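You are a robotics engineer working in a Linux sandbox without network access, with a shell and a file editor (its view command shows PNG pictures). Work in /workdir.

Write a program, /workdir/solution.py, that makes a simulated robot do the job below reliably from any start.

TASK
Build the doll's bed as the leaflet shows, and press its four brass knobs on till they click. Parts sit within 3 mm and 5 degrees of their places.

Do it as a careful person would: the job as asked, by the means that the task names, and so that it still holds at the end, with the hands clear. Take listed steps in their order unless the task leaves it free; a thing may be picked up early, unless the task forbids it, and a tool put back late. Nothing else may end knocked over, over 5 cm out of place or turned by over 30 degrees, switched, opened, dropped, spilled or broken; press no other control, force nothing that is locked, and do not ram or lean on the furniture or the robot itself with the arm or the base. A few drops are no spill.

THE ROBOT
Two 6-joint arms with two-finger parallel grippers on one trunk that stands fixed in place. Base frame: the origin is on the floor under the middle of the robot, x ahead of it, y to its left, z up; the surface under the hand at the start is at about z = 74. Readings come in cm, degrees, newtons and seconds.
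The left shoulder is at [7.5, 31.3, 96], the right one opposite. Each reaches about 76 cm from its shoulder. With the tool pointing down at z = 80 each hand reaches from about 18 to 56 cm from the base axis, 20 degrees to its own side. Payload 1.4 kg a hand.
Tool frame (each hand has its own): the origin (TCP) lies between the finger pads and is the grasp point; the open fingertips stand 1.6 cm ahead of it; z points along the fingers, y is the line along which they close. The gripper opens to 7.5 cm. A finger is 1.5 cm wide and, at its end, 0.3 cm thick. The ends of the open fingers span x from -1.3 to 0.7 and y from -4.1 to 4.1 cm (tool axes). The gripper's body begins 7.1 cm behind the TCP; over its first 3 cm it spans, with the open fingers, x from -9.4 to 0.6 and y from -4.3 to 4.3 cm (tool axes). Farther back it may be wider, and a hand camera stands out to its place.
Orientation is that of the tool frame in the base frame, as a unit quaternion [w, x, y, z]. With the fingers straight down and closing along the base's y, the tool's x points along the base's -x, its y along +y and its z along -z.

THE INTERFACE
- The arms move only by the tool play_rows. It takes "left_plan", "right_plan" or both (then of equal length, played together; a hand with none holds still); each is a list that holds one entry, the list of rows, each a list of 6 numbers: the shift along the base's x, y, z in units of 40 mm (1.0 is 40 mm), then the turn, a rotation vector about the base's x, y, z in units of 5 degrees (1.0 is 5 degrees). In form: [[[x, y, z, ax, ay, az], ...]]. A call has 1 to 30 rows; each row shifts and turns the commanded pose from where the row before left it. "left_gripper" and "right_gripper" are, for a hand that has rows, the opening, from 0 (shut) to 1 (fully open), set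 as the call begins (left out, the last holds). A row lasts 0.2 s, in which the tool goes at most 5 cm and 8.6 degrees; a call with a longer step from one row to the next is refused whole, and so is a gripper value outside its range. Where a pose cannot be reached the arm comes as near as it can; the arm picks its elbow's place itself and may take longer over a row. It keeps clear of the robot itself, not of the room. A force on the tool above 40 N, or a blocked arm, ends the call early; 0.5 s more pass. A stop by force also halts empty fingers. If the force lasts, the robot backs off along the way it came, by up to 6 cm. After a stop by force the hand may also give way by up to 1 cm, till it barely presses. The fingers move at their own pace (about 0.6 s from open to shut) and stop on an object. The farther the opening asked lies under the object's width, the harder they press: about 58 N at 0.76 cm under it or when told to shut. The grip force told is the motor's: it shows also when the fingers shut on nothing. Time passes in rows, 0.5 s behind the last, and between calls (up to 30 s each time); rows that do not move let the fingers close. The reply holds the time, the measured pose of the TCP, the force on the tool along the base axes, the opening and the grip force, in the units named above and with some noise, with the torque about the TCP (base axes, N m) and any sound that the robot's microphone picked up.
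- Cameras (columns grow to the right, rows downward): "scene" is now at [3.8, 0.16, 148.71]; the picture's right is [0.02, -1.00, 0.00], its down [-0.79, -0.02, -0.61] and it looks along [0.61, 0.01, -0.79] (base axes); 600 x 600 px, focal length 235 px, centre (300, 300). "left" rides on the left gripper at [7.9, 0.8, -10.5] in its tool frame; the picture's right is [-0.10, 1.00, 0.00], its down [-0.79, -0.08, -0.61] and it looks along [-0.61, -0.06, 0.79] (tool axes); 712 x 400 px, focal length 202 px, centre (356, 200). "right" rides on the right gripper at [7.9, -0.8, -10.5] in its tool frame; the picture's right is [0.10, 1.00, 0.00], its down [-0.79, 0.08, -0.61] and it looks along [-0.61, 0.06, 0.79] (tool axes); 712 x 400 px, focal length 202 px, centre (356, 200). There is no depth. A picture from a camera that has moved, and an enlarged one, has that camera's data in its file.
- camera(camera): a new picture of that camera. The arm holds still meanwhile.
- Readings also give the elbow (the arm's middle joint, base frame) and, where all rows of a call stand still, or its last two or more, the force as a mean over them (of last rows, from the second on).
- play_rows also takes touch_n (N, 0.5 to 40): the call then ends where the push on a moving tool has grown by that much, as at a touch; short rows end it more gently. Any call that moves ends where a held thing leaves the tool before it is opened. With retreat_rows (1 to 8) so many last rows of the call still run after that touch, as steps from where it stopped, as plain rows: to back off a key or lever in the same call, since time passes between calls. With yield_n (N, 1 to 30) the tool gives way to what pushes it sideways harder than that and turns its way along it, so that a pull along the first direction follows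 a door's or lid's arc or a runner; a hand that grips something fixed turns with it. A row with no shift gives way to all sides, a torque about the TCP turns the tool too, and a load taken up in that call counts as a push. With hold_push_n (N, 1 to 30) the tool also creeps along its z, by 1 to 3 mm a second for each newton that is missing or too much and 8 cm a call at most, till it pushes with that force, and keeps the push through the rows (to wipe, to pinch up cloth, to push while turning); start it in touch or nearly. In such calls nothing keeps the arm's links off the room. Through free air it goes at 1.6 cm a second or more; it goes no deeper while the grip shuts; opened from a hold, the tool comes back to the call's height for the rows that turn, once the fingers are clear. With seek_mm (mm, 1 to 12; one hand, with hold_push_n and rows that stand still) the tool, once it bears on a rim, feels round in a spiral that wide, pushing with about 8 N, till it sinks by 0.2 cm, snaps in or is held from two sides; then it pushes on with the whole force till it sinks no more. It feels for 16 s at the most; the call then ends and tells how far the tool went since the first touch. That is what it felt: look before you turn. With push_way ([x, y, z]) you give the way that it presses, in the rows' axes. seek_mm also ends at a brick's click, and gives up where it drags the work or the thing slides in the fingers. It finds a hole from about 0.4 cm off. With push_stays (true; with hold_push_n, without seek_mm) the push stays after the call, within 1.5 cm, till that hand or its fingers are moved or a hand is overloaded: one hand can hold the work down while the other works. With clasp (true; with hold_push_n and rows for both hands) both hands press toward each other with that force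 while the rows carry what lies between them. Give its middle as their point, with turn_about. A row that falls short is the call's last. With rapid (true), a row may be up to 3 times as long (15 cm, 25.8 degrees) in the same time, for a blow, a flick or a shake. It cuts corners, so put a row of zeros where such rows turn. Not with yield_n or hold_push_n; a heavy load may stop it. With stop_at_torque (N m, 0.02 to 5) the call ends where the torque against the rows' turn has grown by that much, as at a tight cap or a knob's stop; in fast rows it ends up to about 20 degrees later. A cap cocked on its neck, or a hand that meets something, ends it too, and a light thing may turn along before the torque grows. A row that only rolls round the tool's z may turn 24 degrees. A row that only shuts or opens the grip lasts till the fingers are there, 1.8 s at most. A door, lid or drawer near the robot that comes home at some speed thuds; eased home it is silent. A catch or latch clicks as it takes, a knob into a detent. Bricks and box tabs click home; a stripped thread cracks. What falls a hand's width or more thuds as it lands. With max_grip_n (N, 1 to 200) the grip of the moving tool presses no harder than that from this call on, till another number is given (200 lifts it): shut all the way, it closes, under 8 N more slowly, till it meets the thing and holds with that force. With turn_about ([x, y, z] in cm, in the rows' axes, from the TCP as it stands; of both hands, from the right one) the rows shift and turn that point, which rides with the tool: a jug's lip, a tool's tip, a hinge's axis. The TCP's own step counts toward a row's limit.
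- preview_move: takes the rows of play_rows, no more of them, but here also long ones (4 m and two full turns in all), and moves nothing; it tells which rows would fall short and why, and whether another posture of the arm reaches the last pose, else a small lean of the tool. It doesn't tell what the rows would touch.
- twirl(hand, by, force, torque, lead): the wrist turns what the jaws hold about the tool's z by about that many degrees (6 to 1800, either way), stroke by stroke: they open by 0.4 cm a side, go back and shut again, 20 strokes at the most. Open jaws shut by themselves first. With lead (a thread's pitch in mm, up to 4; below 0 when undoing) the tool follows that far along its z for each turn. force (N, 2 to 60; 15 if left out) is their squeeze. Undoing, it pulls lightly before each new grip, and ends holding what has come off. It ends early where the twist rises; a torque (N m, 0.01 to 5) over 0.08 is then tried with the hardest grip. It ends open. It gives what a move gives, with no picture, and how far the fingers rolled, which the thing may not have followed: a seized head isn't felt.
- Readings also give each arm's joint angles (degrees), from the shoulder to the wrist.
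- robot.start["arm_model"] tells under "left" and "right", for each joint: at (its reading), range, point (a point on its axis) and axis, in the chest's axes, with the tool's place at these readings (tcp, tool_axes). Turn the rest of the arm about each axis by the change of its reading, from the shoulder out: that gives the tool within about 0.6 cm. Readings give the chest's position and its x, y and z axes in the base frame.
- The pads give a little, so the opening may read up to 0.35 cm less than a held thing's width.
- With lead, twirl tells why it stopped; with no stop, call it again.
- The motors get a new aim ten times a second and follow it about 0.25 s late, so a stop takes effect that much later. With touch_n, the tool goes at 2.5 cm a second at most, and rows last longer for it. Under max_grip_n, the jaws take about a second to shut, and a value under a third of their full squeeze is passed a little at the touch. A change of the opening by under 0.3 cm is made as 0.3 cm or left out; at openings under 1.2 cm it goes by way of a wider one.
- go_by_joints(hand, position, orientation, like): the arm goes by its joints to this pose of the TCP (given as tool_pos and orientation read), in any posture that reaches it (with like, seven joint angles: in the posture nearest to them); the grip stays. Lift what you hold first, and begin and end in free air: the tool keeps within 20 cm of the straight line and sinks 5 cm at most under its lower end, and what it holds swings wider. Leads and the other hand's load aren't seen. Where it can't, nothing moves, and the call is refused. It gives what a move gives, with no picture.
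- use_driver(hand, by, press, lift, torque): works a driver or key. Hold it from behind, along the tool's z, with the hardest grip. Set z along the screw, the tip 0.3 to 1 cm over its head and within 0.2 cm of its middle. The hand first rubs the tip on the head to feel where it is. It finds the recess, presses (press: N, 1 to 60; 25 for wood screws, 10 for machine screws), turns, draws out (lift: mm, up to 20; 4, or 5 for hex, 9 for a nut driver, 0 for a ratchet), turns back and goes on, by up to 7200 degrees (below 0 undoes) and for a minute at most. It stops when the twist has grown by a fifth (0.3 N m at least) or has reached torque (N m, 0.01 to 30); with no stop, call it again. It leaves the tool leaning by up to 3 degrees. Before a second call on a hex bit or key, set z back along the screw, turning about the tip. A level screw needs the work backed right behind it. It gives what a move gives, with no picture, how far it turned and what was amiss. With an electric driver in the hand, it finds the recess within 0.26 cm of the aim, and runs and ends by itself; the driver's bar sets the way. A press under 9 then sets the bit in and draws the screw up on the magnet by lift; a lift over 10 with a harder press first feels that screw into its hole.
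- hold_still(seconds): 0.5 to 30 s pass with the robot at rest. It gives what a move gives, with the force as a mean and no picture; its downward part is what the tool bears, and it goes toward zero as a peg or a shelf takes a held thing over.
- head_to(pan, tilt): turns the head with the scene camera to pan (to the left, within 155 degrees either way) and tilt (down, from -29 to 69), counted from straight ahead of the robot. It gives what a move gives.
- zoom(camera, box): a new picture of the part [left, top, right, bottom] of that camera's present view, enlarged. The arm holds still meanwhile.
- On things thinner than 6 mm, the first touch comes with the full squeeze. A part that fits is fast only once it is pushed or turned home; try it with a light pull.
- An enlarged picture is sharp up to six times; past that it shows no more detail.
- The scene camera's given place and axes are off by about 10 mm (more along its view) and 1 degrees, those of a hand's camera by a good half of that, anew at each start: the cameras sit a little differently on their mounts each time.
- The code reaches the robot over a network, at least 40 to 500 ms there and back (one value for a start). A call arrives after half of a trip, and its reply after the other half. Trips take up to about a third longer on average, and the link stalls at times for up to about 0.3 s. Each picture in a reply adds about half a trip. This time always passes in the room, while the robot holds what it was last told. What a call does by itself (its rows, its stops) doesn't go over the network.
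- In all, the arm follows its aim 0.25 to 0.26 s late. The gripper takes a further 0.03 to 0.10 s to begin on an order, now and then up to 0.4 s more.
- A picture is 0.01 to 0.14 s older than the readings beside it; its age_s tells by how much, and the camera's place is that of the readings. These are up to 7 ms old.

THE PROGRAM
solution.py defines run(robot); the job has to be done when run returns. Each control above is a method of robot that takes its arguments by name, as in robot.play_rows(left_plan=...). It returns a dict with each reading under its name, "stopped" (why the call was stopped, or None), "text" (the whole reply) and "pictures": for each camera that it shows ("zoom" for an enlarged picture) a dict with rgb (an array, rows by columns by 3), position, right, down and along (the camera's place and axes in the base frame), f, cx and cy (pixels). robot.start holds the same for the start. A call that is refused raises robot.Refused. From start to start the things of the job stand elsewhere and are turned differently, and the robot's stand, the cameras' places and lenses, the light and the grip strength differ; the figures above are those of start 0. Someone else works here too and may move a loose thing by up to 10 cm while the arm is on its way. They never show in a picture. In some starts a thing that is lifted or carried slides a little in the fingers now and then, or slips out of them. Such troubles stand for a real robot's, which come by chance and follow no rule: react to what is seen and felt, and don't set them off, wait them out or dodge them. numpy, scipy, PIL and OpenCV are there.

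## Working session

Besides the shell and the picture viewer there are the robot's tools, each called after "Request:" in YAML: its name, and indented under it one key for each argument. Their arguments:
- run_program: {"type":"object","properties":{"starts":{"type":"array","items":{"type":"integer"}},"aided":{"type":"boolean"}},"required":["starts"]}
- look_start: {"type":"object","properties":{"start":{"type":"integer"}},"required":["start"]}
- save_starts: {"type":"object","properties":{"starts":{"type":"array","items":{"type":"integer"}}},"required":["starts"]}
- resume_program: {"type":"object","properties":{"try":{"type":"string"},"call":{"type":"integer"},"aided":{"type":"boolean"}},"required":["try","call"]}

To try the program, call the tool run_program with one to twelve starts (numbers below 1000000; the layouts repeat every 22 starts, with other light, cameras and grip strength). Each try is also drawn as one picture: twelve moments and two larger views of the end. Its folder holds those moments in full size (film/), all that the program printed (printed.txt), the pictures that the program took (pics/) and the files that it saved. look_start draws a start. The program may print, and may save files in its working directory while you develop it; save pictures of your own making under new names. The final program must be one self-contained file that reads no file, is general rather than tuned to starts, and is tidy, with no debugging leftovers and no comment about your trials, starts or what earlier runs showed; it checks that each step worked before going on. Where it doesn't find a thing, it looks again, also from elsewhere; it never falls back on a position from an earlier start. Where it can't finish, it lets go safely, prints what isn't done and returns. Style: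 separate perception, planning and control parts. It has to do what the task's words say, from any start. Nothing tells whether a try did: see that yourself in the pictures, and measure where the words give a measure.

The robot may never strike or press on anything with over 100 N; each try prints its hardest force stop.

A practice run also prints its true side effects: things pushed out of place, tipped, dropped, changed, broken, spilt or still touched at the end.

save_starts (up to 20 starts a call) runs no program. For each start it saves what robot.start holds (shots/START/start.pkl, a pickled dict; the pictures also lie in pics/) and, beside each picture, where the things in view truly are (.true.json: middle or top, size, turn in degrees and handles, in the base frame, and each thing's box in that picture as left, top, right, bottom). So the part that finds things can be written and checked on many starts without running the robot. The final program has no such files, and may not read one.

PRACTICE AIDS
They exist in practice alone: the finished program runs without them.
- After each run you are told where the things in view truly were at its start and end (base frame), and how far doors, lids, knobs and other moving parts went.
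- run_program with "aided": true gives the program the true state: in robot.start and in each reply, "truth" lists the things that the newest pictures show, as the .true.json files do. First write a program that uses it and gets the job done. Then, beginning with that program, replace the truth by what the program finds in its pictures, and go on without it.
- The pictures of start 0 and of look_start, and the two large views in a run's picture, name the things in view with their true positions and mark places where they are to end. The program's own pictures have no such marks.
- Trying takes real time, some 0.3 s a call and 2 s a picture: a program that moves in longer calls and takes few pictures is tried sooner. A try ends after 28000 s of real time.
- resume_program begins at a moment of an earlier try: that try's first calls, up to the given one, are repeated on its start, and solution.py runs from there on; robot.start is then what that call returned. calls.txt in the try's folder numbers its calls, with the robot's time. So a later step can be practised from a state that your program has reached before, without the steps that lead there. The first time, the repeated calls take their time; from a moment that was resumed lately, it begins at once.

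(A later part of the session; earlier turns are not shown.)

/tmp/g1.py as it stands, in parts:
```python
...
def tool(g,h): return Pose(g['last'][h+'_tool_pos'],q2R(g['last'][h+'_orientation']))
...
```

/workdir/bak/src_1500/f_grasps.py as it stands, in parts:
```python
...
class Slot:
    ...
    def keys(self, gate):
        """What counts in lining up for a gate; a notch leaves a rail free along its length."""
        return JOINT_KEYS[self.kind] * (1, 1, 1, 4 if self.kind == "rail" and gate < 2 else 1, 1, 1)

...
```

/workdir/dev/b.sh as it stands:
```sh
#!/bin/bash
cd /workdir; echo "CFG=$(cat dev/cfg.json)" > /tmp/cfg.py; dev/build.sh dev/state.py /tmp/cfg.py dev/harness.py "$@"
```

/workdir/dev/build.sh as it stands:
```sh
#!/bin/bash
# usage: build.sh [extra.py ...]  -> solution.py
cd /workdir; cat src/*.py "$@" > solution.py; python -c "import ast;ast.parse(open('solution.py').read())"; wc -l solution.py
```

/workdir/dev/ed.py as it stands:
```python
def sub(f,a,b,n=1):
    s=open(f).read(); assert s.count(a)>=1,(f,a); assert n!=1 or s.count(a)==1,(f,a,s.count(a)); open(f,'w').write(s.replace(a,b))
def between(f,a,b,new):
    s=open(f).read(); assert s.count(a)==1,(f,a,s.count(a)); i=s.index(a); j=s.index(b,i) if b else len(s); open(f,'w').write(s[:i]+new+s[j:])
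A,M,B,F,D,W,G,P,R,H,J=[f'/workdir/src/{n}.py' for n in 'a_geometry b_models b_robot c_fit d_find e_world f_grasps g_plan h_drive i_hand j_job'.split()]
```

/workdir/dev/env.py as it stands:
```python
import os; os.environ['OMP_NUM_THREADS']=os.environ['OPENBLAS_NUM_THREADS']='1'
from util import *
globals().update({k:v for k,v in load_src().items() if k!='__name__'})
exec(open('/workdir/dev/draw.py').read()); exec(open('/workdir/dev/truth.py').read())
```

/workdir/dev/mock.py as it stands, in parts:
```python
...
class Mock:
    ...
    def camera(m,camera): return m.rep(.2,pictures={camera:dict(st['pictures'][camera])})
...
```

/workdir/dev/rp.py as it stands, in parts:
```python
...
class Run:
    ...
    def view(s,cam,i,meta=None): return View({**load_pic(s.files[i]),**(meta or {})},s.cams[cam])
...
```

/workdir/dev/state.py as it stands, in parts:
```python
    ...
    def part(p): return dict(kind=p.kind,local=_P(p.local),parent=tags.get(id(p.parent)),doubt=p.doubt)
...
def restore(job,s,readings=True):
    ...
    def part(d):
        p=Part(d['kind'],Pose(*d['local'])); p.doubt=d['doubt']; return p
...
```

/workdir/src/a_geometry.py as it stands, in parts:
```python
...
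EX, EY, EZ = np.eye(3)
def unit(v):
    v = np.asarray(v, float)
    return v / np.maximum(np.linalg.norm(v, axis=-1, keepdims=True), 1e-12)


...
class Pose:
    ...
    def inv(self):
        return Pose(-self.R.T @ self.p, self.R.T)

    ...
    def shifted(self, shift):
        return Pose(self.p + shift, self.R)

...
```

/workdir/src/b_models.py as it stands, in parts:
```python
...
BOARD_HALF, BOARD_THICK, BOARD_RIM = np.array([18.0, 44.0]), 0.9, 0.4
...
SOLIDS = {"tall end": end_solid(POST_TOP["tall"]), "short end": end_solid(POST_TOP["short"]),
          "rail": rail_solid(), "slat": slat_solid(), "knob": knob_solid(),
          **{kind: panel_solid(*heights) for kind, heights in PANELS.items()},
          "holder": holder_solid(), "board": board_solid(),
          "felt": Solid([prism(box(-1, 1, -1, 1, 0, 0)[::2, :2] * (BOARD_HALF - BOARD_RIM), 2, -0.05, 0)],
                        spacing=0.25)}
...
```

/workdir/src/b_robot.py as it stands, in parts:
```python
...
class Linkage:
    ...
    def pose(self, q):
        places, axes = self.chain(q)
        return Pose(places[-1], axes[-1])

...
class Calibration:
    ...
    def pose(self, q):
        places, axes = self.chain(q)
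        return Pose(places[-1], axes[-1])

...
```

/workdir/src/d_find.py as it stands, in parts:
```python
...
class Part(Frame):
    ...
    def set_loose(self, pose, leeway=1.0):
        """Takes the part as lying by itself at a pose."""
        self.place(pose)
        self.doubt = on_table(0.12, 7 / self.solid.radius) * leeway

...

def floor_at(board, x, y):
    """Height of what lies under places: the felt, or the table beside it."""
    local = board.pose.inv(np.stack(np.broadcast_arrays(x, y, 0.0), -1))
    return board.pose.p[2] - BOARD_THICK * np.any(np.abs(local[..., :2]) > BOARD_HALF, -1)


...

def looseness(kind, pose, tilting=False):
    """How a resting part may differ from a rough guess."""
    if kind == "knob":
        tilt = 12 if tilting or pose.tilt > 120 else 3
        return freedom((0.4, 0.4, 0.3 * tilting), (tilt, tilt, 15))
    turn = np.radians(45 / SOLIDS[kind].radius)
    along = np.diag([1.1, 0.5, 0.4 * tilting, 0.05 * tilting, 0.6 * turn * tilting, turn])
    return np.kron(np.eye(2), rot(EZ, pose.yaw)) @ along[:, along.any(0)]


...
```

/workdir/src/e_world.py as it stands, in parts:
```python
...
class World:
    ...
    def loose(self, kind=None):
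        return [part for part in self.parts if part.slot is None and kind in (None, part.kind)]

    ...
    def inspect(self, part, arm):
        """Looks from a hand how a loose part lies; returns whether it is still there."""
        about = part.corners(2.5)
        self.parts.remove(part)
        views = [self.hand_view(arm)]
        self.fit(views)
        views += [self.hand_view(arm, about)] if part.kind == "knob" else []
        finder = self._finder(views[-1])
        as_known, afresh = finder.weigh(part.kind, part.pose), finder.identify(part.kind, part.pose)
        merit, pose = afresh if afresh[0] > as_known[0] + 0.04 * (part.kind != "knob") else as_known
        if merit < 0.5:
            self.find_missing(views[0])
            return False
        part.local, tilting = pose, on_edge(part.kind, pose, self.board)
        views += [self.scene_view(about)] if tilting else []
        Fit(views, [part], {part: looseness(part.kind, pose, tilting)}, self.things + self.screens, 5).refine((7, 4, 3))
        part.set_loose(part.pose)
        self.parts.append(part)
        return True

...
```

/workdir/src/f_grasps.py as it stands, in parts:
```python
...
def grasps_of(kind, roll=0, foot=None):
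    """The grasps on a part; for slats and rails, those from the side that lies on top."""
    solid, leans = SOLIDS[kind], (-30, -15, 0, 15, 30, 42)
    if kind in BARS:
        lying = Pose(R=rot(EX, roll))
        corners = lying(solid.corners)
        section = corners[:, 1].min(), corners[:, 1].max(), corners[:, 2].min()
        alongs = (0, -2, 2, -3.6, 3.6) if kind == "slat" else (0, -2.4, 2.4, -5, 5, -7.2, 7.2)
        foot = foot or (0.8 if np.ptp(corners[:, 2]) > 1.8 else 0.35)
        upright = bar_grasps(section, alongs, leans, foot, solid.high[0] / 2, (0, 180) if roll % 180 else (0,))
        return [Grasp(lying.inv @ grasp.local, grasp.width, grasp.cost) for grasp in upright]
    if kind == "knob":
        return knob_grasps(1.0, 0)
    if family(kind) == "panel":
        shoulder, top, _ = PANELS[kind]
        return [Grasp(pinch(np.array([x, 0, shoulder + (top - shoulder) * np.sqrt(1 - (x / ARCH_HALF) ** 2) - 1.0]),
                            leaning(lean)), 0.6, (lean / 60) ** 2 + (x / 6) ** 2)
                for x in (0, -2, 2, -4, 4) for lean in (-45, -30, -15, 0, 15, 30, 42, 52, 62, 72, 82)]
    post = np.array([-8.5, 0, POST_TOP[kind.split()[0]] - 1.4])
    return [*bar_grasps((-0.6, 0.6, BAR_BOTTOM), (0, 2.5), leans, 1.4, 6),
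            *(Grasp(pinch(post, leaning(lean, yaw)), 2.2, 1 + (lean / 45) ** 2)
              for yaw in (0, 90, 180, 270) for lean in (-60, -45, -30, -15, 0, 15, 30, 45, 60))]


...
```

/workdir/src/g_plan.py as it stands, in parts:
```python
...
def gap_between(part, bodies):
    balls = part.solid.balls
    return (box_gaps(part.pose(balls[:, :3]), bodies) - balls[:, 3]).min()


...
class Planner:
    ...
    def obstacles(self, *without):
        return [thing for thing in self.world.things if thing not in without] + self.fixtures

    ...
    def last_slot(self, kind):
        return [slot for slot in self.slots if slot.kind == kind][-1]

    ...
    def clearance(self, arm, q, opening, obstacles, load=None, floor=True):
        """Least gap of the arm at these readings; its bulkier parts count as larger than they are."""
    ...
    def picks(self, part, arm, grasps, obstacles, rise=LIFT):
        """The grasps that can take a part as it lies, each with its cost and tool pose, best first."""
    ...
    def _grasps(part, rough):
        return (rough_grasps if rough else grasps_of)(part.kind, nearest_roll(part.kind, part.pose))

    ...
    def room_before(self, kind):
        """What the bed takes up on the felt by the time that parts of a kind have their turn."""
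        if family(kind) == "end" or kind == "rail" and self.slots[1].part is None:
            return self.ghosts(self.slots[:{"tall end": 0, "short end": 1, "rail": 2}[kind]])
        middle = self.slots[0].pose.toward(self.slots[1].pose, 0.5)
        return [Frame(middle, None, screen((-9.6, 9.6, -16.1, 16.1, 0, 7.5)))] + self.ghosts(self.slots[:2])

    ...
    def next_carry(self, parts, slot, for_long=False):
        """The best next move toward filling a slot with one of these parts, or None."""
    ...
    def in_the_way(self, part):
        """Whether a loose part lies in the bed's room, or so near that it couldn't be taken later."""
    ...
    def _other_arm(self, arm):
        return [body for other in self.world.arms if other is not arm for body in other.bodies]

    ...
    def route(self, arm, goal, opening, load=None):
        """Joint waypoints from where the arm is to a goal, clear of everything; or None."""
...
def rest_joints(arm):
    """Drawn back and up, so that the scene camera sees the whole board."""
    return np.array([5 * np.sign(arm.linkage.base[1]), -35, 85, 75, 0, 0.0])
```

```bash
cd /workdir; cat > /tmp/t.py <<'E'
import sys; sys.path.insert(0,'dev')
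from rp import *
r=Run('045_start142')
steps=[x for x in r.R if 'state' in x]
print(steps[-1].keys(), len(steps))
restore(r.job,steps[-1]['state']); P=r.job.planner; W=r.W; a=W.arms[1]
print(a.q.round(1), a.linkage.low, a.linkage.high, a.tool.pose.p, a.opening)
for b in P.obstacles()+P._other_arm(a):
    g=P.clearance(a,a.q,a.opening,[b],floor=False)
    if g<3: print(getattr(b,'kind',None), b.pose.p.round(1), g)
print(P.route(a,rest_joints(a),a.opening))
g=rest_joints(a)
for t in np.linspace(0,0.3,13):
    q=a.q+(g-a.q)*t; print(round(t,3),P.clearance(a,q,a.opening,P.obstacles()).round(2), a.calibration.pose(q).p.round(1))
E
python /tmp/t.py; cat src/b_robot.py | sed -n 1,130p
```

```text
dict_keys(['n', 't', 'state']) 41
[ 58.5  29.3 113.6  38.3  18.2 -55. ] [-148.  -88.   22.  -88.  -88. -118.] [173. 118. 175.  88.  88. 118.] [29.03 -7.57 81.24] 5.22
tall end [40.9  1.1 74.9] 0.7289992809295653
rail [ 35.4 -12.6  79.3] 2.483612129211426
slat [41.  -2.8 81.2] 2.8956628131866453
slat [41.1 -7.6 81.2] 1.9647199630737304
tall panel [40.9  1.1 82.4] 2.607737922668457
knob [32.4  0.8 93.2] 0.9670559883117678
None [0. 0. 0.] 0.8935997009277346
None
0.0 0.73 [29.  -7.6 81.2]
0.025 -0.06 [29.7 -7.8 82.3]
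0.05 -0.93 [30.4 -8.  83.3]
0.075 -1.6 [31.1 -8.3 84.4]
0.1 -2.4 [31.8 -8.7 85.4]
0.125 -2.8 [32.4 -9.1 86.5]
0.15 -1.98 [33.  -9.5 87.6]
0.175 -1.15 [ 33.5 -10.   88.7]
0.2 0.26 [ 34.1 -10.6  89.8]
0.225 0.7 [ 34.6 -11.2  91. ]
0.25 1.29 [ 35.  -11.8  92.1]
0.275 2.57 [ 35.4 -12.4  93.2]
0.3 4.02 [ 35.8 -13.1  94.4]


# ======================================================================================
# Models of the robot (the gripper in its tool frame)
# ======================================================================================

FULL_OPENING, TIP_Z = 7.5, 1.6

# Cuts through a finger: z, front x, back x, and inner and outer y from its gripping face.
FINGER_CUTS = np.array([(TIP_Z, 0.6, -0.5, 0, 0.26), (0, 0.66, -1.96, 0, 0.5),
                        (-1, 0.66, -2.84, 0.07, 0.71), (-3, 0.72, -4.64, 0.2, 1.43),
                        (-4.2, 0.75, -6.8, 0.26, 1.9), (-5, 0.78, -9.6, 0.3, 2.2)])


def finger_solid(side):
    cuts = [box(back, front, side * inner, side * outer, z, z)
            for z, front, back, inner, outer in FINGER_CUTS]
    pieces = [np.vstack(pair) for pair in zip(cuts, cuts[1:])]
    return Solid(pieces, bulk=pieces, sharp=100, veil=0.12)


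def screen(*boxes):
    pieces = [box(*limits) for limits in boxes]
    return Solid(pieces, bulk=pieces, spacing=50, veil=0.2)


FINGER_SOLIDS = {side: finger_solid(side) for side in (1, -1)}
FINGER_FEET = {side: screen((-9.8, 0.8, -2 * side, 2.2 * side, -6.8, -5)) for side in (1, -1)}
PALM = screen((-10, 0.6, -4.9, 4.9, -9.3, -5.6), (-7.5, -1.3, -3.1, 3.1, -20, -9))
CAMERA_MOUNT = screen((-2, 8, -2, 2, -12.6, -11), (6.5, 12, -3.3, 3.3, -15, -9.5))
LINK_SCREENS = {1: screen((-6.5, 6.5, -6.5, 6.5, 0, 32)),
                2: screen((-10.5, -1.5, -4.5, 4.5, -3, 28)),
                3: screen((-4, 4, -4, 4, -3, 4), (-11.5, -3.5, -3.4, 3.4, 3, 11))}


def beads(start, end, radius, count):
    return np.c_[np.linspace(start, end, count), np.full(count, radius)]


def finger_balls():
    """Balls (x, y, z, radius) that fill the finger on the side of +y."""
    balls = []
    for z in (TIP_Z - 0.14, 1.0, 0.4, -0.4, -1.4, -2.6, -3.8, -5.0):
        _, front, back, _, outer = (np.interp(-z, -FINGER_CUTS[:, 0], c) for c in FINGER_CUTS.T)
        r = outer / 2
        count = int(np.ceil((front - back) / (0.7 + 1.2 * r))) + 1
        balls.append(beads((front - r, r, z), (back + r, r, z), r, count))
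    return np.vstack(balls + [beads((-0.4, 1.1, -6.2), (-8.8, 1.1, -6.2), 1.4, 4)])


FINGER_BALLS = finger_balls()
PALM_BALLS = np.vstack([beads((-1.2, y, -7.6), (-8.2, y, -7.6), 2.3, 4) for y in (-3, 0, 3)]
                       + [beads((-4.4, 0, -11), (-4.4, 0, -17), 3.8, 3),
                          beads((0.5, 0, -11.8), (5.5, 0, -11.8), 1.6, 3),
                          beads((9.3, -0.8, -12.3), (9.3, 0.8, -12.3), 3.0, 2)])
LINK_BALLS = {1: beads((0, 0, 16), (0, 0, 26.4), 7.0, 2), 2: beads((-6, 0, 4), (-6, 0, 24.5), 5.5, 5),
              3: beads((-5, 0, 7.4), (-8.5, 0, 7.4), 4.3, 2)}
TRUNK_BOXES = np.array([[(-15, -42, 0), (17.5, 42, 92)], [(-6, -4, 90), (5.5, 4, 160)]], float)


def gripper_balls(opening):
    finger = FINGER_BALLS + (0, opening / 2, 0, 0)
    return np.vstack([finger, finger * (1, -1, 1, 1), PALM_BALLS])


def spin(axis, degrees):
    """Rotation matrices about axis 0, 1 or 2 for an array of angles."""
    c, s = np.cos(np.radians(degrees)), np.sin(np.radians(degrees))
    a, b = (axis + 1) % 3, (axis + 2) % 3
    R = np.zeros(np.shape(degrees) + (3, 3))
    R[..., axis, axis], R[..., a, a], R[..., b, b], R[..., a, b], R[..., b, a] = 1, c, c, -s, s
    return R


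class Linkage:
    """Kinematics of one arm. Joint angles count from the upright pose, alike for both arms."""

    AXES = (2, 1, 1, 1, 0, 2)
    LINKS = np.array([(2, 0, 0), (0, 0, 26.4), (-6, 0, 24.5), (0, 0, 7.4), (0, 0, 0), (4.4, 0, 16.63)])
    LISTED = [0, 1, 3, 4, 5, 6]
    UPRIGHT = np.array([0, 0, 0, 0, 90, 0])
    STRAIGHTEST_ELBOW = 22.0

    def __init__(self, model, chest):
        self.base = np.r_[model["point"][0][:2], model["point"][1][2]] + np.round(chest, 1)
        mirror = np.sign(model["axis"][0][2])
        self.signs = np.array([mirror, 1, 1, 1, mirror, mirror])
        ends = (np.array(model["range"])[self.LISTED].T - self.UPRIGHT) * self.signs
        self.low, self.high = ends.min(0), ends.max(0)
        self.low[2] = self.STRAIGHTEST_ELBOW

    def from_reading(self, angles):
        return (np.array(angles)[self.LISTED] - self.UPRIGHT) * self.signs

    def chain(self, q):
        """Places of the six joints and the TCP, and the axes of the six links."""
        q = np.asarray(q, float)
        places, axes, R = [np.broadcast_to(self.base, q.shape[:-1] + (3,))], [], np.eye(3)
        for j in range(6):
            R = R @ spin(self.AXES[j], q[..., j])
            axes.append(R)
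            places.append(places[-1] + R @ self.LINKS[j])
        return places, axes

    def pose(self, q):
        places, axes = self.chain(q)
        return Pose(places[-1], axes[-1])

    def jacobian(self, q):
        """Shift (cm) and turn (radians) of the tool for a degree of each joint."""
        places, axes = self.chain(q)
        ways = np.array([R[:, k] for R, k in zip(axes, self.AXES)])
        return np.radians(np.c_[cross(ways, places[-1] - np.array(places[:-1])), ways].T)

    def levers(self, q):
        """How much the hand's weight bears on the four middle joints, about 1 for a usual load."""
        places, axes = self.chain(q)
        weight = (places[4] + places[6]) / 2
        return np.stack([cross(weight - places[j], -EZ + 0 * weight)[..., None, :]
                         @ axes[j][..., self.AXES[j], None] / reach
                         for j, reach in ((1, 30), (2, 30), (3, 15), (4, 15))], -1)[..., 0, 0, :]

    def solve(self, p, R, nearest=False):
        """Joint angles, elbow up, for one tool pose or many; where it is too far, NaN or the `nearest`."""
        wrist = p - R @ self.LINKS[5] - self.base
        heading = np.degrees(np.arctan2(wrist[..., 1], wrist[..., 0]))
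        R = spin(2, -heading) @ R
        side = -np.arcsin(np.clip(R[..., 1, 2], -1, 1))
        roll = np.arctan2(R[..., 1, 0], R[..., 1, 1])
        pitch = (np.arctan2(R[..., 0, 2], R[..., 2, 2]) + 1) % (2 * np.pi) - 1
```

```bash
cd /workdir; cat > /tmp/t.py <<'E'
import sys; sys.path.insert(0,'dev')
from rp import *
for run in ('045_start142','045_start139','045_start138'):
    r=Run(run)
    steps=[x for x in r.R if 'state' in x]
    restore(r.job,steps[0]['state']); P=r.job.planner; W=r.W
    print(run, W.board.pose.p.round(2), P.slots[0].pose.p.round(1))
    for k in W.loose('knob'):
        for dz in (0,None):
            if dz is None:
                if k.pose.p[2]>75.05: continue
                k.local=k.pose.shifted(EZ*(75.1-k.pose.p[2]))
            c=P.next_carry([k],P.last_slot('knob'),for_long=True)
            now=[min([99]+[p[0] for p in P.picks(k,a,P._grasps(k,rg),P.obstacles())[:1]]) for rg in (False,True) for a in W.arms]
            print('  ',W.board.pose.inv(k.pose.p).round(2), round(k.pose.tilt), k.pose.R[:,2].round(2),'gap',gap_between(k,P.room_before('knob')).round(1),P.in_the_way(k), c and round(c.cost,1), np.round(now,1))
E
python /tmp/t.py
```

```text
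045_start142 [ 48.57 -10.45  74.9 ] [41.   1.1 74.9]
   [-19.08   2.69  -0.15] 83 [ 0.99 -0.07  0.13] gap 1.1 True None [99 99 99 99]
   [-19.08   2.69   0.2 ] 83 [ 0.99 -0.07  0.13] gap 1.1 True 9.6 [99.  99.   7.1  6.8]
   [-19.17  -6.35  -0.3 ] 89 [ 0.48 -0.88  0.02] gap 1.0 True None [99 99 99 99]
   [-19.17  -6.35   0.2 ] 89 [ 0.48 -0.88  0.02] gap 1.0 True 6.5 [99.  99.   7.   3.8]
   [-18.82 -24.76   0.25] 59 [ 0.85 -0.09  0.52] gap 5.8 True 10.4 [99.  99.  99.   7.7]
   [ 12.93 -17.37   1.1 ] 88 [0.37 0.93 0.04] gap 9.7 True 7.1 [99.  99.  99.   4.4]
045_start139 [47.99  1.06 74.9 ] [40.4  8.1 74.9]
   [-20.14 -43.42   0.2 ] 88 [-0.56 -0.83  0.03] gap 19.7 False 3.9 [99.   1.1 99.   2.5]
   [-19.62 -20.57  -0.43] 92 [-0.98 -0.21 -0.03] gap 1.1 True None [99 99 99 99]
   [-19.62 -20.57   0.2 ] 92 [-0.98 -0.21 -0.03] gap 1.0 True 8.3 [99.  99.   4.9  6.8]
   [-11.73 -14.35   1.1 ] 85 [0.9  0.42 0.09] gap -1.1 True 3.4 [99.   0.4  4.1  2.3]
   [  2.06 -47.89   0.2 ] 89 [ 0.96 -0.28  0.01] gap 24.1 False 3.9 [99.   1.1 99.   2.8]
045_start138 [48.74  4.88 74.9 ] [41.2 14.9 74.9]
   [-19.17 -37.88  -0.08] 89 [ 0.62 -0.78  0.02] gap 17.1 False None [99 99 99 99]
   [-19.17 -37.88   0.2 ] 89 [ 0.62 -0.78  0.02] gap 17.1 False 7.0 [99.  99.  99.   4.3]
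   [-17.62 -26.18   0.07] 92 [-1.    0.06 -0.03] gap 5.5 True None [99 99 99 99]
   [-17.62 -26.18   0.2 ] 92 [-1.    0.06 -0.03] gap 5.5 True 10.2 [99. 99. 99.  7.]
   [-14.5 -19.    1.1] 90 [ 0.04 -1.    0.01] gap -1.1 True 4.1 [1.3 0.8 3.  2.3]
   [ -0.71 -14.94   1.1 ] 89 [0.27 0.96 0.01] gap -1.1 True 6.9 [99.  99.  99.   3.3]
```

```bash
cd /workdir; for f in runs/0[234]*_start*/log.txt; do grep -a -A12 "inspect True knob ([0-9.-]*,[0-9.-]*,7[45]\.[0-8]" $f | grep -a "inspect\|room\|grip 0.00\|SETBACK\|steered" | awk -v f=$f '{printf "%s ", $0} END{if(NR)print "   <" f}' | sed 's/  */ /g; s/inspect True/\n  /g' ; done | cut -c1-220 | grep -v "^ [0-9]* [0-9.]* $" | tail -70
```

```text
   knob (58.44,-38.05,75.10 y82.3 t89.8) moved 0.14,5 T[58.0, -38.1, 75.1] y81.0 t90 d[-0.14 -0.09 0. ] 1119 1576.9 room 5.00 1.34 1121 1581.7 steered 1 [-0.9 -0.5 -0.6 -0.2 -0.3 -0. -1. -0.5 -0.5] 1122 1583.3 grip 0.00 
   knob (42.77,-45.77,75.10 y0.3 t89.7) moved 0.08,0 T[42.4, -46.2, 75.1] y89.0 t90 d[-0.37 -0.73 0. ] 986 1351.1 room 5.00 1.40 988 1355.9 grip 0.00 -> 2.05 <runs/026_start61/log.txt
   knob (43.24,-41.09,75.10 y23.8 t87.7) moved 0.12,20 T[43.1, -41.1, 75.1] y113.0 t90 d[-0.02 -0.28 0.01] 725 1026.7 
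   knob (38.24,-33.34,76.00 y47.5 t92.1) moved 0.59,76 T[38.1, -33.4, 76.0] y-133.0 t90 d[ 0.08 -0.27 -0.01] 728 1030.8 
   knob (43.28,-41.11,75.10 y24.0 t90.0) moved 0.21,3 T[43.1, -41.1, 75.1] y113.0 t90 d[-0.05 -0.27 0. ] 728 1030.8 room 3.80 0.80 735 1041.2 steered 6 [-0.2 -1.5 2.9 -0.1 -0.6 0.1 -0.1 -1.5 2.8] 736 1043.3 SETBACK somet
   knob (43.28,-41.12,75.10 y23.9 t89.6) moved 0.06,0 T[43.1, -41.1, 75.1] y113.0 t90 d[-0.06 -0.26 0. ] 744 1055.4 room 3.80 0.80 748 1062.1 steered 3 [ 0.7 -1.5 3.1 0.2 -0.6 0.1 0.7 -1.5 3.1] 749 1064.1 SETBACK somethi
   knob (43.28,-41.10,75.10 y23.7 t89.8) moved 0.03,1 T[43.1, -41.1, 75.1] y113.0 t90 d[-0.06 -0.28 0. ] 758 1077.1 room 4.30 0.80 763 1085.1 steered 4 [-0.2 -1.2 2.8 -0.1 -0.3 0.1 -0.1 -1.2 2.7] 764 1087.1 SETBACK somet
   knob (43.28,-41.11,75.10 y23.7 t89.6) moved 0.06,0 T[43.1, -41.1, 75.1] y113.0 t90 d[-0.06 -0.27 0. ] 772 1099.1 room 4.30 0.80 779 1109.7 steered 6 [-0.9 -0.4 2.1 0. -0.2 0. -0.8 -0.4 2.2] <runs/026_start62/log.txt
1427 2221.4 
   knob (46.46,-41.44,75.10 y75.6 t95.8) moved 0.99,60 T[47.2, -40.7, 75.1] y-94.0 t90 d[ 1.03 0.67 -0.03] 1430 2225.8 
   knob (46.44,-41.45,75.10 y86.0 t90.1) moved 0.02,12 T[47.2, -40.7, 75.1] y-94.0 t90 d[ 1.06 0.73 -0. ] 1430 2225.8 room 5.30 0.84 1432 2231.1 steered 1 [-0.5 -0.3 0.4 -0.4 -0. 0. -0.2 -0.3 0.3] 1433 2232.8 grip 0.00 -
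   knob (44.08,-30.72,75.10 y-102.5 t90.1) moved 0.98,34 T[43.3, -31.1, 75.1] y-12.0 t90 d[-1.07 -0.31 -0. ] 941 1425.5 
   knob (44.06,-30.75,75.10 y-102.1 t90.2) moved 0.03,0 T[43.3, -31.1, 75.1] y-12.0 t90 d[-1.05 -0.28 -0. ] 941 1425.5 room 3.10 0.20 943 1429.4 steered 1 [-0.3 0.1 0.3 0. -0. 0. -0.3 0.1 0.3] 945 1432.7 steered 1 [-0.6 
   knob (28.48,-20.93,74.72 y98.5 t86.0) moved 0.59,7 T[29.3, -21.5, 75.1] y100.0 t90 d[ 1.11 -0.52 0.4 ] 79 166.1 room 4.80 -0.07 82 172.2 
   slat (36.26,-3.01,74.87 y18.5 t0.7) moved 0.34,6 T[37.2, -3.5, 75.6] y-161.0 t0 d[ 0.93 -0.5 -0.02] 82 172.2 room 3.60 0.80 84 176.9 steered 1 [ 0.3 -0. 0.1 0.1 0.1 0. 0.3 -0. 0.1] 85 178.0 grip 0.00 -> 1.92 968 1395.
   knob (28.45,-21.08,75.10 y99.5 t89.7) moved 0.46,162 T[29.3, -21.5, 75.1] y100.0 t90 d[ 1.15 -0.37 0. ] 971 1398.1 
   knob (28.42,-21.04,75.10 y99.3 t89.0) moved 0.05,1 T[29.3, -21.5, 75.1] y100.0 t90 d[ 1.17 -0.42 0.01] 971 1398.1 room 3.10 0.18 <runs/027_start52/log.txt
1090 1650.2 
   knob (46.54,-41.44,75.10 y85.7 t89.4) moved 0.17,37 T[47.2, -40.7, 75.1] y-94.0 t90 d[0.96 0.72 0. ] 1093 1655.1 
   knob (46.44,-41.43,75.10 y85.4 t90.8) moved 0.10,1 T[47.2, -40.7, 75.1] y-94.0 t90 d[ 1.06 0.7 -0. ] 1093 1655.1 room 5.30 0.82 1097 1663.5 grip 0.00 -> 2.70 <runs/027_start63/log.txt
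   knob (45.43,-46.22,75.10 y-23.5 t161.1) moved 0.40,2 T[44.5, -46.8, 75.4] y-82.0 t162 d[-1.02 -0.62 0.01] 820 1296.7 room 3.10 0.17 822 1300.9 steered 1 [ 0.5 0.2 0. 0.1 -0.1 0. 0.5 0.2 0.2] 826 1307.6 steered 2 [0.9 
   knob (33.65,-42.28,75.10 y-6.2 t89.7) moved 1.44,3 T[34.4, -41.1, 75.1] y84.0 t90 d[0.72 0.88 0. ] 648 847.2 room 3.10 -0.13 652 852.1 
   knob (39.45,-47.39,76.00 y-56.4 t92.1) moved 0.07,2 T[40.3, -46.4, 76.0] y-57.0 t90 d[ 0.6 0.83 -0.01] 652 852.1 room 5.00 1.40 654 855.6 grip 0.00 -> 2.03 1171 1408.3 
   knob (33.77,-42.41,75.10 y-5.7 t89.4) moved 0.84,32 T[34.4, -41.1, 75.1] y84.0 t90 d[0.6 1.02 0. ] 1174 1412.6 
   knob (33.77,-42.32,75.10 y-4.4 t92.2) moved 0.10,3 T[34.4, -41.1, 75.1] y84.0 t90 d[ 0.61 0.92 -0.01] 1174 1412.6 room 4.40 0.56 1178 1419.4 grip 0.00 -> 2.73 <runs/027_start67/log.txt
   knob (30.71,-11.34,75.83 y-69.3 t89.9) moved 0.73,21 T[31.3, -11.3, 76.0] y-68.0 t90 d[ 0.31 -0.06 0.18] 40 91.0 inspect False knob (38.24,-22.42,76.00 y147.8 t89.6) moved 0.00,0 T[38.6, -30.7, 76.0] y-163.0 t83 d[ 0.
   knob (33.76,-42.34,75.10 y-4.3 t93.2) moved 0.06,4 T[34.4, -41.1, 75.1] y84.0 t90 d[ 0.62 0.94 -0.02] 942 1201.7 room 4.40 0.59 946 1208.0 grip 0.00 -> 2.73 <runs/032_start67/log.txt
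   knob (56.60,-37.63,75.10 y82.0 t89.9) moved 0.03,1 T[58.0, -38.1, 75.1] y81.0 t90 d[ 1.69 -0.52 0. ] 870 1334.3 room 5.00 1.33 872 1339.6 grip 0.00 -> 2.05 876 1348.0 room 4.90 1.40 <runs/035_start102/log.txt
1186 1909.0 
   knob (35.07,-41.27,75.10 y-4.5 t89.6) moved 0.10,5 T[34.4, -41.1, 75.1] y84.0 t90 d[-0.69 -0.13 0. ] 1186 1909.0 room 3.40 0.07 1188 1913.8 steered 1 [ 0.3 -0.7 -0. 0.1 -0.3 -0. 0.4 -0.7 0. ] <runs/035_start89/log.txt
   knob (29.56,-17.42,75.10 y173.1 t89.4) moved 0.08,3 T[28.8, -17.1, 75.1] y173.0 t90 d[-0.73 0.61 0. ] 33 66.2 room 3.10 0.35 37 72.7 steered 1 [0.9 0.5 0.1 0.3 0.1 0. 0.6 0.5 0.2] 38 73.7 grip 0.00 -> 2.02 50 95.6 
   knob (32.14,-28.50,75.76 y-114.7 t90.5) moved 0.58,3 T[31.6, -27.8, 76.0] y-26.0 t90 d[-0.82 0.82 0.23] 50 95.6 room 4.80 0.63 54 102.7 grip 0.00 -> 2.12 681 929.1 
   knob (38.25,-56.75,75.10 y-14.5 t89.6) moved 0.16,1 T[37.7, -55.9, 75.1] y76.0 t90 d[-0.62 0.56 0. ] 681 929.1 room 4.30 0.90 683 933.4 grip 0.00 -> 2.06 <runs/035_start92/log.txt
   knob (29.89,-21.90,75.82 y-95.7 t91.8) moved 0.77,10 T[31.3, -20.8, 76.0] y-41.0 t90 d[1.11 1.12 0.17] 40 86.7 room 6.00 1.40 42 91.7 grip 0.00 -> 2.97 46 100.8 room 5.60 1.10 883 1262.4 
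   knob (28.28,-33.77,75.17 y36.0 t89.8) moved 1.00,171 T[29.5, -32.4, 75.1] y127.0 t90 d[ 1.4 1.12 -0.07] 887 1265.2 
   knob (28.25,-33.75,75.24 y36.1 t89.1) moved 0.08,1 T[29.5, -32.4, 75.1] y127.0 t90 d[ 1.42 1.11 -0.14] 887 1265.2 room 5.00 0.42 891 1273.0 grip 0.00 -> 2.01 <runs/035_start94/log.txt
   knob (29.71,-20.47,75.22 y-78.9 t89.1) moved 0.60,3 T[29.4, -20.3, 75.1] y12.0 t90 d[-0.61 0.11 -0.11] 38 86.0 room 3.80 0.67 44 96.4 grip 0.00 -> 2.02 655 909.1 
   knob (29.43,-43.57,75.10 y-42.7 t89.5) moved 0.09,1 T[29.0, -43.0, 75.1] y137.0 t90 d[-0.64 0.35 0. ] 655 909.1 room 3.10 0.42 658 914.3 steered 1 [-0.4 -0.8 0.3 -0.1 -0.2 0. -0.1 -0.8 0.2] 660 917.0 grip 0.00 -> 2.05
   knob (51.72,-48.16,75.10 y74.5 t89.8) moved 0.15,1 T[50.8, -47.7, 75.1] y-106.0 t90 d[-0.63 0.38 0. ] 770 1080.6 room 4.30 1.05 772 1085.0 grip 0.00 -> 2.05 776 1094.3 room 4.90 1.40 <runs/035_start95/log.txt
   knob (47.87,-40.81,75.09 y154.4 t89.1) moved 0.28,4 T[48.6, -40.8, 75.1] y-115.0 t90 d[0.86 0.28 0.02] 891 1351.3 room 3.10 0.18 893 1355.3 steered 1 [-0.1 0. -0.6 -0. 0.1 -0. -0.2 0. -0.6] <runs/035_start97/log.txt
   knob (30.57,-34.82,75.35 y75.7 t68.6) moved 0.36,2 T[29.7, -34.4, 75.3] y-137.0 t70 d[-0.59 0.38 0.06] 32 61.0 room 3.40 0.46 36 68.3 steered 1 [0.1 0.1 0.4 0. 0.1 0. 0.1 0.1 0.4] 37 69.3 grip 0.00 -> 2.03 49 92.1 
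   knob (30.61,-16.18,75.17 y25.0 t87.7) moved 0.62,3 T[29.7, -15.6, 75.1] y115.0 t90 d[-0.79 0.3 -0.06] 49 92.1 room 4.10 0.23 53 99.1 grip 0.00 -> 2.99 786 1150.3 
   knob (30.80,-7.29,75.06 y84.1 t85.4) moved 0.12,5 T[29.6, -7.1, 75.1] y-100.0 t86 d[-0.91 0.15 0.06] 786 1150.3 room 3.10 0.45 790 1157.4 steered 2 [-0.9 -0.5 1.2 -0.2 0.1 0. -0.6 -0.5 0.9] 792 1160.2 steered 1 [-0.2 
   knob (29.64,18.80,75.13 y-103.6 t89.9) moved 0.33,10 T[29.2, 17.8, 75.1] y-14.0 t90 d[-0.73 -0.92 -0.03] 21 51.2 room 5.00 0.30 24 58.7 steered 1 [-0.3 -0.2 -0.1 0. -0.2 -0. -0.4 -0.2 0. ] 26 62.1 steered 1 [-0. -0.1 
1008 1626.0 
   knob (35.04,-41.25,75.10 y-4.5 t89.9) moved 0.06,2 T[34.4, -41.1, 75.1] y84.0 t90 d[-0.67 -0.15 0. ] 1008 1626.0 room 3.40 0.07 <runs/041_start89/log.txt
   knob (44.66,-46.65,75.10 y-18.4 t161.1) moved 0.42,5 806 1282.8 room 3.40 0.60 811 1292.4 grip 0.00 -> 2.04 <runs/042_start110/log.txt
   knob (35.06,-41.11,75.10 y-5.5 t90.3) moved 0.05,1 973 1286.4 room 4.40 0.50 975 1289.8 steered 1 [ 0.1 -0. 0.5 0.1 0.1 0. -0. -0. 0.4] 978 1294.2 grip 0.00 -> 2.73 <runs/042_start111/log.txt
   knob (44.48,-30.36,75.10 y-101.5 t90.1) moved 0.34,12 909 1410.8 room 3.10 0.34 914 1420.4 grip 0.00 -> 1.99 <runs/042_start115/log.txt
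   knob (30.13,-20.91,75.10 y98.6 t91.0) moved 0.73,6 36 76.9 room 3.80 0.66 38 80.5 steered 1 [-0.2 -0.8 0.5 0. -0.2 0. 0.1 -0.8 0.5] 769 1041.1 
   knob (29.98,-19.54,75.10 y97.0 t90.5) moved 0.51,9 769 1041.1 room 3.10 0.45 771 1045.2 steered 1 [-0.3 0. 0.6 -0.3 0. 0. -0.4 0. 0.5] <runs/042_start118/log.txt
   knob (41.98,-45.82,75.10 y-0.9 t88.7) moved 0.04,1 682 971.2 room 4.30 1.04 684 975.4 grip 0.00 -> 2.04 744 1060.0 
   knob (37.62,-25.82,75.83 y-12.5 t93.6) moved 0.83,20 748 1072.2 
   knob (48.38,-25.24,76.00 y6.4 t89.1) moved 0.17,1 748 1072.2 room 5.00 1.40 750 1076.5 steered 1 [-0.3 0.5 0.6 0.1 0.1 0. -0.3 0.5 0.6] 751 1077.6 grip 0.00 -> 2.04 869 1256.5 
   knob (37.58,-25.98,75.83 y-13.1 t83.7) moved 0.13,10 869 1256.5 room 5.00 1.40 871 1260.9 grip 0.00 -> 2.00 876 1276.8 room 4.85 1.40 <runs/042_start127/log.txt
   knob (43.88,-41.73,75.10 y23.4 t89.9) moved 0.11,0 651 1150.7 room 3.80 0.80 658 1164.0 steered 6 [-0.1 -0.6 1.6 0. -0.2 0. 0.1 -0.6 1.6] <runs/042_start128/log.txt
   knob (46.18,-46.52,75.10 y-8.6 t161.4) moved 0.24,3 909 1309.1 room 3.40 0.60 913 1316.2 steered 1 [ 0.2 -0. 0.9 0.1 -0. 0. 0.4 -0. 0.9] <runs/045_start132/log.txt
   knob (35.04,-41.46,75.10 y-5.7 t89.8) moved 0.67,25 807 1106.0 
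   knob (35.01,-41.44,75.10 y-4.9 t91.3) moved 0.05,2 807 1106.0 room 4.40 0.54 809 1109.1 steered 1 [0.6 1. 0.6 0.1 0.4 0. 0.5 1. 0.5] 812 1114.0 grip 0.00 -> 2.74 <runs/045_start133/log.txt
   knob (30.27,-15.75,75.10 y174.3 t89.9) moved 0.08,2 88 146.9 room 3.10 0.31 92 153.7 grip 0.00 -> 2.02 788 1080.9 
   knob (39.38,-54.84,75.10 y-13.7 t89.5) moved 0.42,1 788 1080.9 room 4.30 0.89 790 1084.6 grip 0.00 -> 2.05 <runs/045_start136/log.txt
   knob (41.96,-31.20,75.10 y-101.6 t90.8) moved 0.18,9 815 1145.8 room 5.30 0.88 817 1149.9 grip 0.00 -> 2.73 822 1162.7 room 5.58 1.40 <runs/045_start137/log.txt
   knob (29.36,-32.85,75.08 y37.3 t89.6) moved 0.38,14 805 1056.4 room 4.10 0.13 <runs/045_start138/log.txt
   knob (27.68,-42.16,75.10 y-42.7 t89.2) moved 0.17,1 638 1083.3 room 3.10 0.44 644 1095.3 steered 3 [-0.5 -1.1 1.1 -0.3 -0.4 0. -0.3 -1.1 1.1] 769 1309.9 
   knob (50.03,-46.81,75.10 y73.9 t90.3) moved 0.05,1 769 1309.9 room 4.30 1.05 771 1315.8 grip 0.00 -> 2.06 775 1324.1 room 4.91 1.40 <runs/045_start139/log.txt
   knob (30.18,-21.92,75.10 y99.8 t89.0) moved 0.59,6 38 79.0 room 3.10 0.23 40 83.0 steered 1 [-0.1 0.1 0.5 0.1 0. 0. -0.1 0.1 0.5] 43 87.7 grip 0.00 -> 2.02 <runs/045_start140/log.txt
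   knob (49.00,-41.04,75.10 y154.6 t90.5) moved 0.09,2 757 1005.4 room 3.10 0.23 759 1008.6 steered 1 [ 0.2 0.3 0.3 0.2 -0.1 0. 0.2 0.3 0.4] 761 1011.5 steered 1 [ 0.2 -0.9 0.7 0.2 -0.3 0. 0.3 -0.9 0.6] <runs/045_start14
   knob (29.18,-16.32,74.84 y24.0 t91.0) moved 0.26,3 34 77.1 room 4.10 0.34 38 84.1 steered 3 [-0.3 -0.2 2. -0.2 -0.1 0. -0.4 -0.2 2. ] 41 88.7 grip 0.00 -> 2.99 54 118.2 
   knob (29.45,-35.01,75.47 y80.2 t69.9) moved 0.36,11 54 118.2 room 6.00 0.35 58 125.8 grip 0.00 -> 2.95 995 1416.1 
   knob (29.51,-7.56,75.04 y83.7 t85.3) moved 0.08,22 997 1423.5 SETBACK no knob was within reach <runs/045_start142/log.txt
```

```bash
cd /workdir; python - <<'E'
import sys; sys.path.insert(0,'dev')
from ed import *
sub(D,'''def floor_at(board, x, y):
    """Height of what lies under places: the felt, or the table beside it."""
    local = board.pose.inv(np.stack(np.broadcast_arrays(x, y, 0.0), -1))
    return board.pose.p[2] - BOARD_THICK * np.any(np.abs(local[..., :2]) > BOARD_HALF, -1)
''','''def floor_at(board, x, y, inset=0.0):
    """Height of what lies under places: the felt, or the table beside it."""
    local = board.pose.inv(np.stack(np.broadcast_arrays(x, y, 0.0), -1))
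    return board.pose.p[2] - BOARD_THICK * np.any(np.abs(local[..., :2]) > BOARD_HALF - inset, -1)
''')
sub(D,'''def looseness(kind''','''def grounded(pose, board, camera):
    """The pose along a camera's line of sight in which a knob by the board's edge rests on something."""
    shifts = np.arange(-1.6, 1.6, 0.04)[:, None, None] * unit(pose.p - camera.pose.p)
    x, y, z = np.moveaxis(pose(SOLIDS["knob"].corners) + shifts, 2, 0)
    touching = np.any(z < floor_at(board, x, y, inset=0.3) + 0.02, 1)
    return pose.shifted(shifts[touching.argmax(), 0] * touching.any())


def looseness(kind''')
sub(D,'''        if kind == "knob":
            return 0.35 * merit''','''        if kind == "knob":
            pose = grounded(pose, self.board, self.view.camera) if tilting else pose
            return 0.35 * merit''')
sub(W,'''        part.set_loose(part.pose)
        self.parts.append(part)''','''        part.set_loose(grounded(part.pose, self.board, arm.camera) if tilting and part.kind == "knob" else part.pose)
        self.parts.append(part)''')
E
bash dev/b.sh; cat dev/env.py | head -30; cat dev/harness.py | sed -n 1,80p | cut -c1-260
```

```text
3393 solution.py
import os; os.environ['OMP_NUM_THREADS']=os.environ['OPENBLAS_NUM_THREADS']='1'
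from util import *
globals().update({k:v for k,v in load_src().items() if k!='__name__'})
exec(open('/workdir/dev/draw.py').read()); exec(open('/workdir/dev/truth.py').read())

class Stop(BaseException): pass
H=dict(n=0,pics=0,depth=0,t0=time.time(),limit=1e9,job=None,fits=0)
def log(*a):
    j=H['job']; t=j.world.link.readings['time'] if j else 0
    H['log'].write(f"{H['n']:4d} {t:6.1f} "+' '*H['depth']+' '.join(f'{x:.2f}' if isinstance(x,float) else str(x) for x in a)+'\n'); H['log'].flush()
def rec(**k): pickle.dump(dict(n=H['n'],**k),H['rec']); H['rec'].flush()
def fp(p): return f'({p.p[0]:.2f},{p.p[1]:.2f},{p.p[2]:.2f} y{p.yaw:.1f} t{p.tilt:.1f})'
def hook(cls,name,before=None,after=None):
    old=getattr(cls,name)
    def new(self,*a,**k):
        c=before(self,*a,**k) if before else None
        H['depth']+=1
        try: r=old(self,*a,**k)
        finally: H['depth']-=1
        if after: after(self,c,r,*a,**k)
        return r
    setattr(cls,name,new)
def install():
    np.set_printoptions(precision=2,suppress=True,linewidth=250)
    H['log']=open('log.txt','w'); H['rec']=open('rec.pkl','wb')
    def call_b(s,name,**k):
        if s.readings['time']>H['limit']: raise Stop()
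    def call_a(s,c,r,name,**k):
        H['n']+=1
        odd=[l for l in r['text'].split('\n') if not l.startswith(('time','left_','right_','chest','head pan','left joints','right joints','stops so far')) and l.strip()]
        if name in('camera','zoom'):
            for p in r['pictures'].values(): p['rgb']=np.ascontiguousarray(p['rgb']); H.setdefault('ids',{})[id(p['rgb'])]=(H['pics'],{q:v for q,v in p.items() if q!='rgb'}); H['pics']+=1
            odd=[l for l in odd if 'ound' in l or 'hear' in l]
        if odd or r['stopped']: log('!!',name,r['stopped'],' | '.join(odd)[:300])
    hook(Link,'call',call_b,call_a)
    def fol_a(s,c,r,path,*a,**k):
        rec(t='move',side=s.side,q0=c[0],lead=c[1],goal=path[-1],prev=path[-3:],rows=len(path),q=s.q,F=s.reading('contact_force'),T=s.reading('wrist_torque'))
        log('mv',s.side[0],len(path),'d',path[-1]-c[0],'e',s.q-path[-1])
    hook(Drive,'follow',lambda s,*a,**k:(s.q,dict(zip((1,-1),s.leads(a[0][-1])))),fol_a)
    hook(Drive,'grip',None,lambda s,c,r,o:log('grip',float(o),'->',s.reading('width')))
    def tag(f):
        W=H['job'].world
        return 'bed' if f is W.bed else W.parts.index(f) if f in W.parts else None
    def vtag(v):
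        W=H['job'].world; cams={id(W.scene):'scene',**{id(a.camera):a.side for a in W.arms}}
        return (cams[id(v.camera)],*H['ids'].get(id(v.rgb),(None,None)))
    def fit_b(s,views,suspects=None):
        s.update(); return snap(H['job']),{f:f.pose for f in [*(suspects or {}),*[a.tool for a in s.arms if any(v.camera is a.camera for v in views)]]},{tag(f):b for f,b in (suspects or {}).items()},list(s.parts),time.process_time(),{f:f.local for f in suspect
    def fit_a(s,c,r,views,suspects=None):
        rec(t='fit',k=H['fits'],before=c[0],after=snap(H['job']),views=[vtag(v) for v in views],arm=vtag(views[0])[0],suspects=c[2]); 
        o=f"FIT#{H['fits']} v{len(views)} q{r.quality():.2f}"; H['fits']+=1
        for f,p in c[1].items():
            g=c[5][f].gap_to(f.local) if f in c[5] else p.gap_to(f.pose)
            o+=f" | {getattr(f,'kind','bed' if f is s.bed else 'tool')} {g[0]:.2f},{g[1]:.1f}"+(f" q{r.quality(f):.2f}/{r.seen(f)} {fp(f.pose)}" if f.solid else '')
        poor=[f'{p.kind}{fp(p.pose)}q{r.quality(p):.2f}/{r.seen(p)}' for p in s.parts if r.seen(p)>=10 and r.quality(p)<.4]; S=H['job'].planner.slots
        if s.bed in (suspects or {}) and S[0].part: o+=' | T'+fp(S[0].part.pose)+(f' S{S[1].pose.inv(S[1].part.pose.p)[:2]} {wrap(S[1].part.pose.yaw-S[0].part.pose.yaw,180):.1f}' if S[1].part else '')
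        log(o,('POOR '+str(poor)) if poor else '',f'{time.process_time()-c[4]:.1f}s')
    hook(World,'forget',lambda s,p:log('FORGET',p.kind,fp(p.pose)))
    hook(World,'survey',lambda s:log('SURVEY'))
    hook(Planner,'lookout',None,lambda s,c,r,*a:log('lookout',r))
    def play_a(s,c,r,aims,opening=None,**k):
        if H.get('pressing') is not None: log('newtons',k.get('hold_push_n',0)); log('bear lead',s.aim-s.q,'dq',s.q-H['pressing'],'F',s.reading('contact_force'),r)
    hook(Drive,'play',None,play_a)
    def bd_a(s,*a): log('bear lead',s.aim-s.q,'dq',s.q-H['pressing'],'F',s.reading('contact_force')); H.update(pressing=None)
    hook(Drive,'bear_down',lambda s,*a:H.update(pressing=s.q),bd_a)
    hook(World,'fit',fit_b,fit_a)
    def truth(kind=None):
        T=H['job'].world.link.readings.get('truth') or []; T=T['things'] if isinstance(T,dict) else T
        return T
    def near_truth(part):
        if part is None: return ''
        T=[t for t in truth() if part.family in t['name']]
        if not T: return ''
        t=min(T,key=lambda t:norm(np.array(t['centre'])-part.middle)); return f"T{t['centre']} y{t['yaw']} t{t['tilt']} d{np.array(t['centre'])-part.middle}"
    H['near_truth']=near_truth
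    def insp_a(s,c,r,part,arm):
        g=c.gap_to(nearest_twin(part.kind,part.pose,c)); log('inspect',r,part.kind,fp(part.pose),f'moved {g[0]:.2f},{g[1]:.0f}',near_truth(part)); rec(t='inspect',after=snap(H['job']),pics=H['pics'])
    hook(World,'inspect',lambda s,part,arm:part.pose,insp_a)
    hook(World,'confirm',None,lambda s,c,r,part,slot,arm:log('CONFIRM',r,slot.name,fp(part.pose),'slot',fp(slot.pose),near_truth(part),*([slot._offsets(part.pose).ravel()]+[near_truth(u.part) for u in slot.supports] if part.kind=='rail' else [])))
    hook(World,'find_missing',lambda s,*a,**k:list(s.parts),lambda s,c,r,*a,**k:len(c)!=len(s.parts) and log('found',[p.kind+fp(p.pose) for p in s.parts if p not in c]))
    hook(Hand,'steer',lambda s,b,g,k,above=0.,**kw:log('steer',s._miss(b,g,k,above)[1].round(1)),lambda s,c,r,b,g,k,above=0.,**kw:r and log('steered',r,s._miss(b,g,k,above)[1].round(1)))
    def study_a(s,c,r,slot):
        p=s.load; G=[s._gate(slot)]; log('study off',*[((joint_points(p.kind,p.pose)-joint_points(p.kind,g))@g.R).ravel() for g in G],near_truth(p),*[near_truth(u.part) for u in slot.supports])
    hook(Hand,'_study',None,study_a)
```

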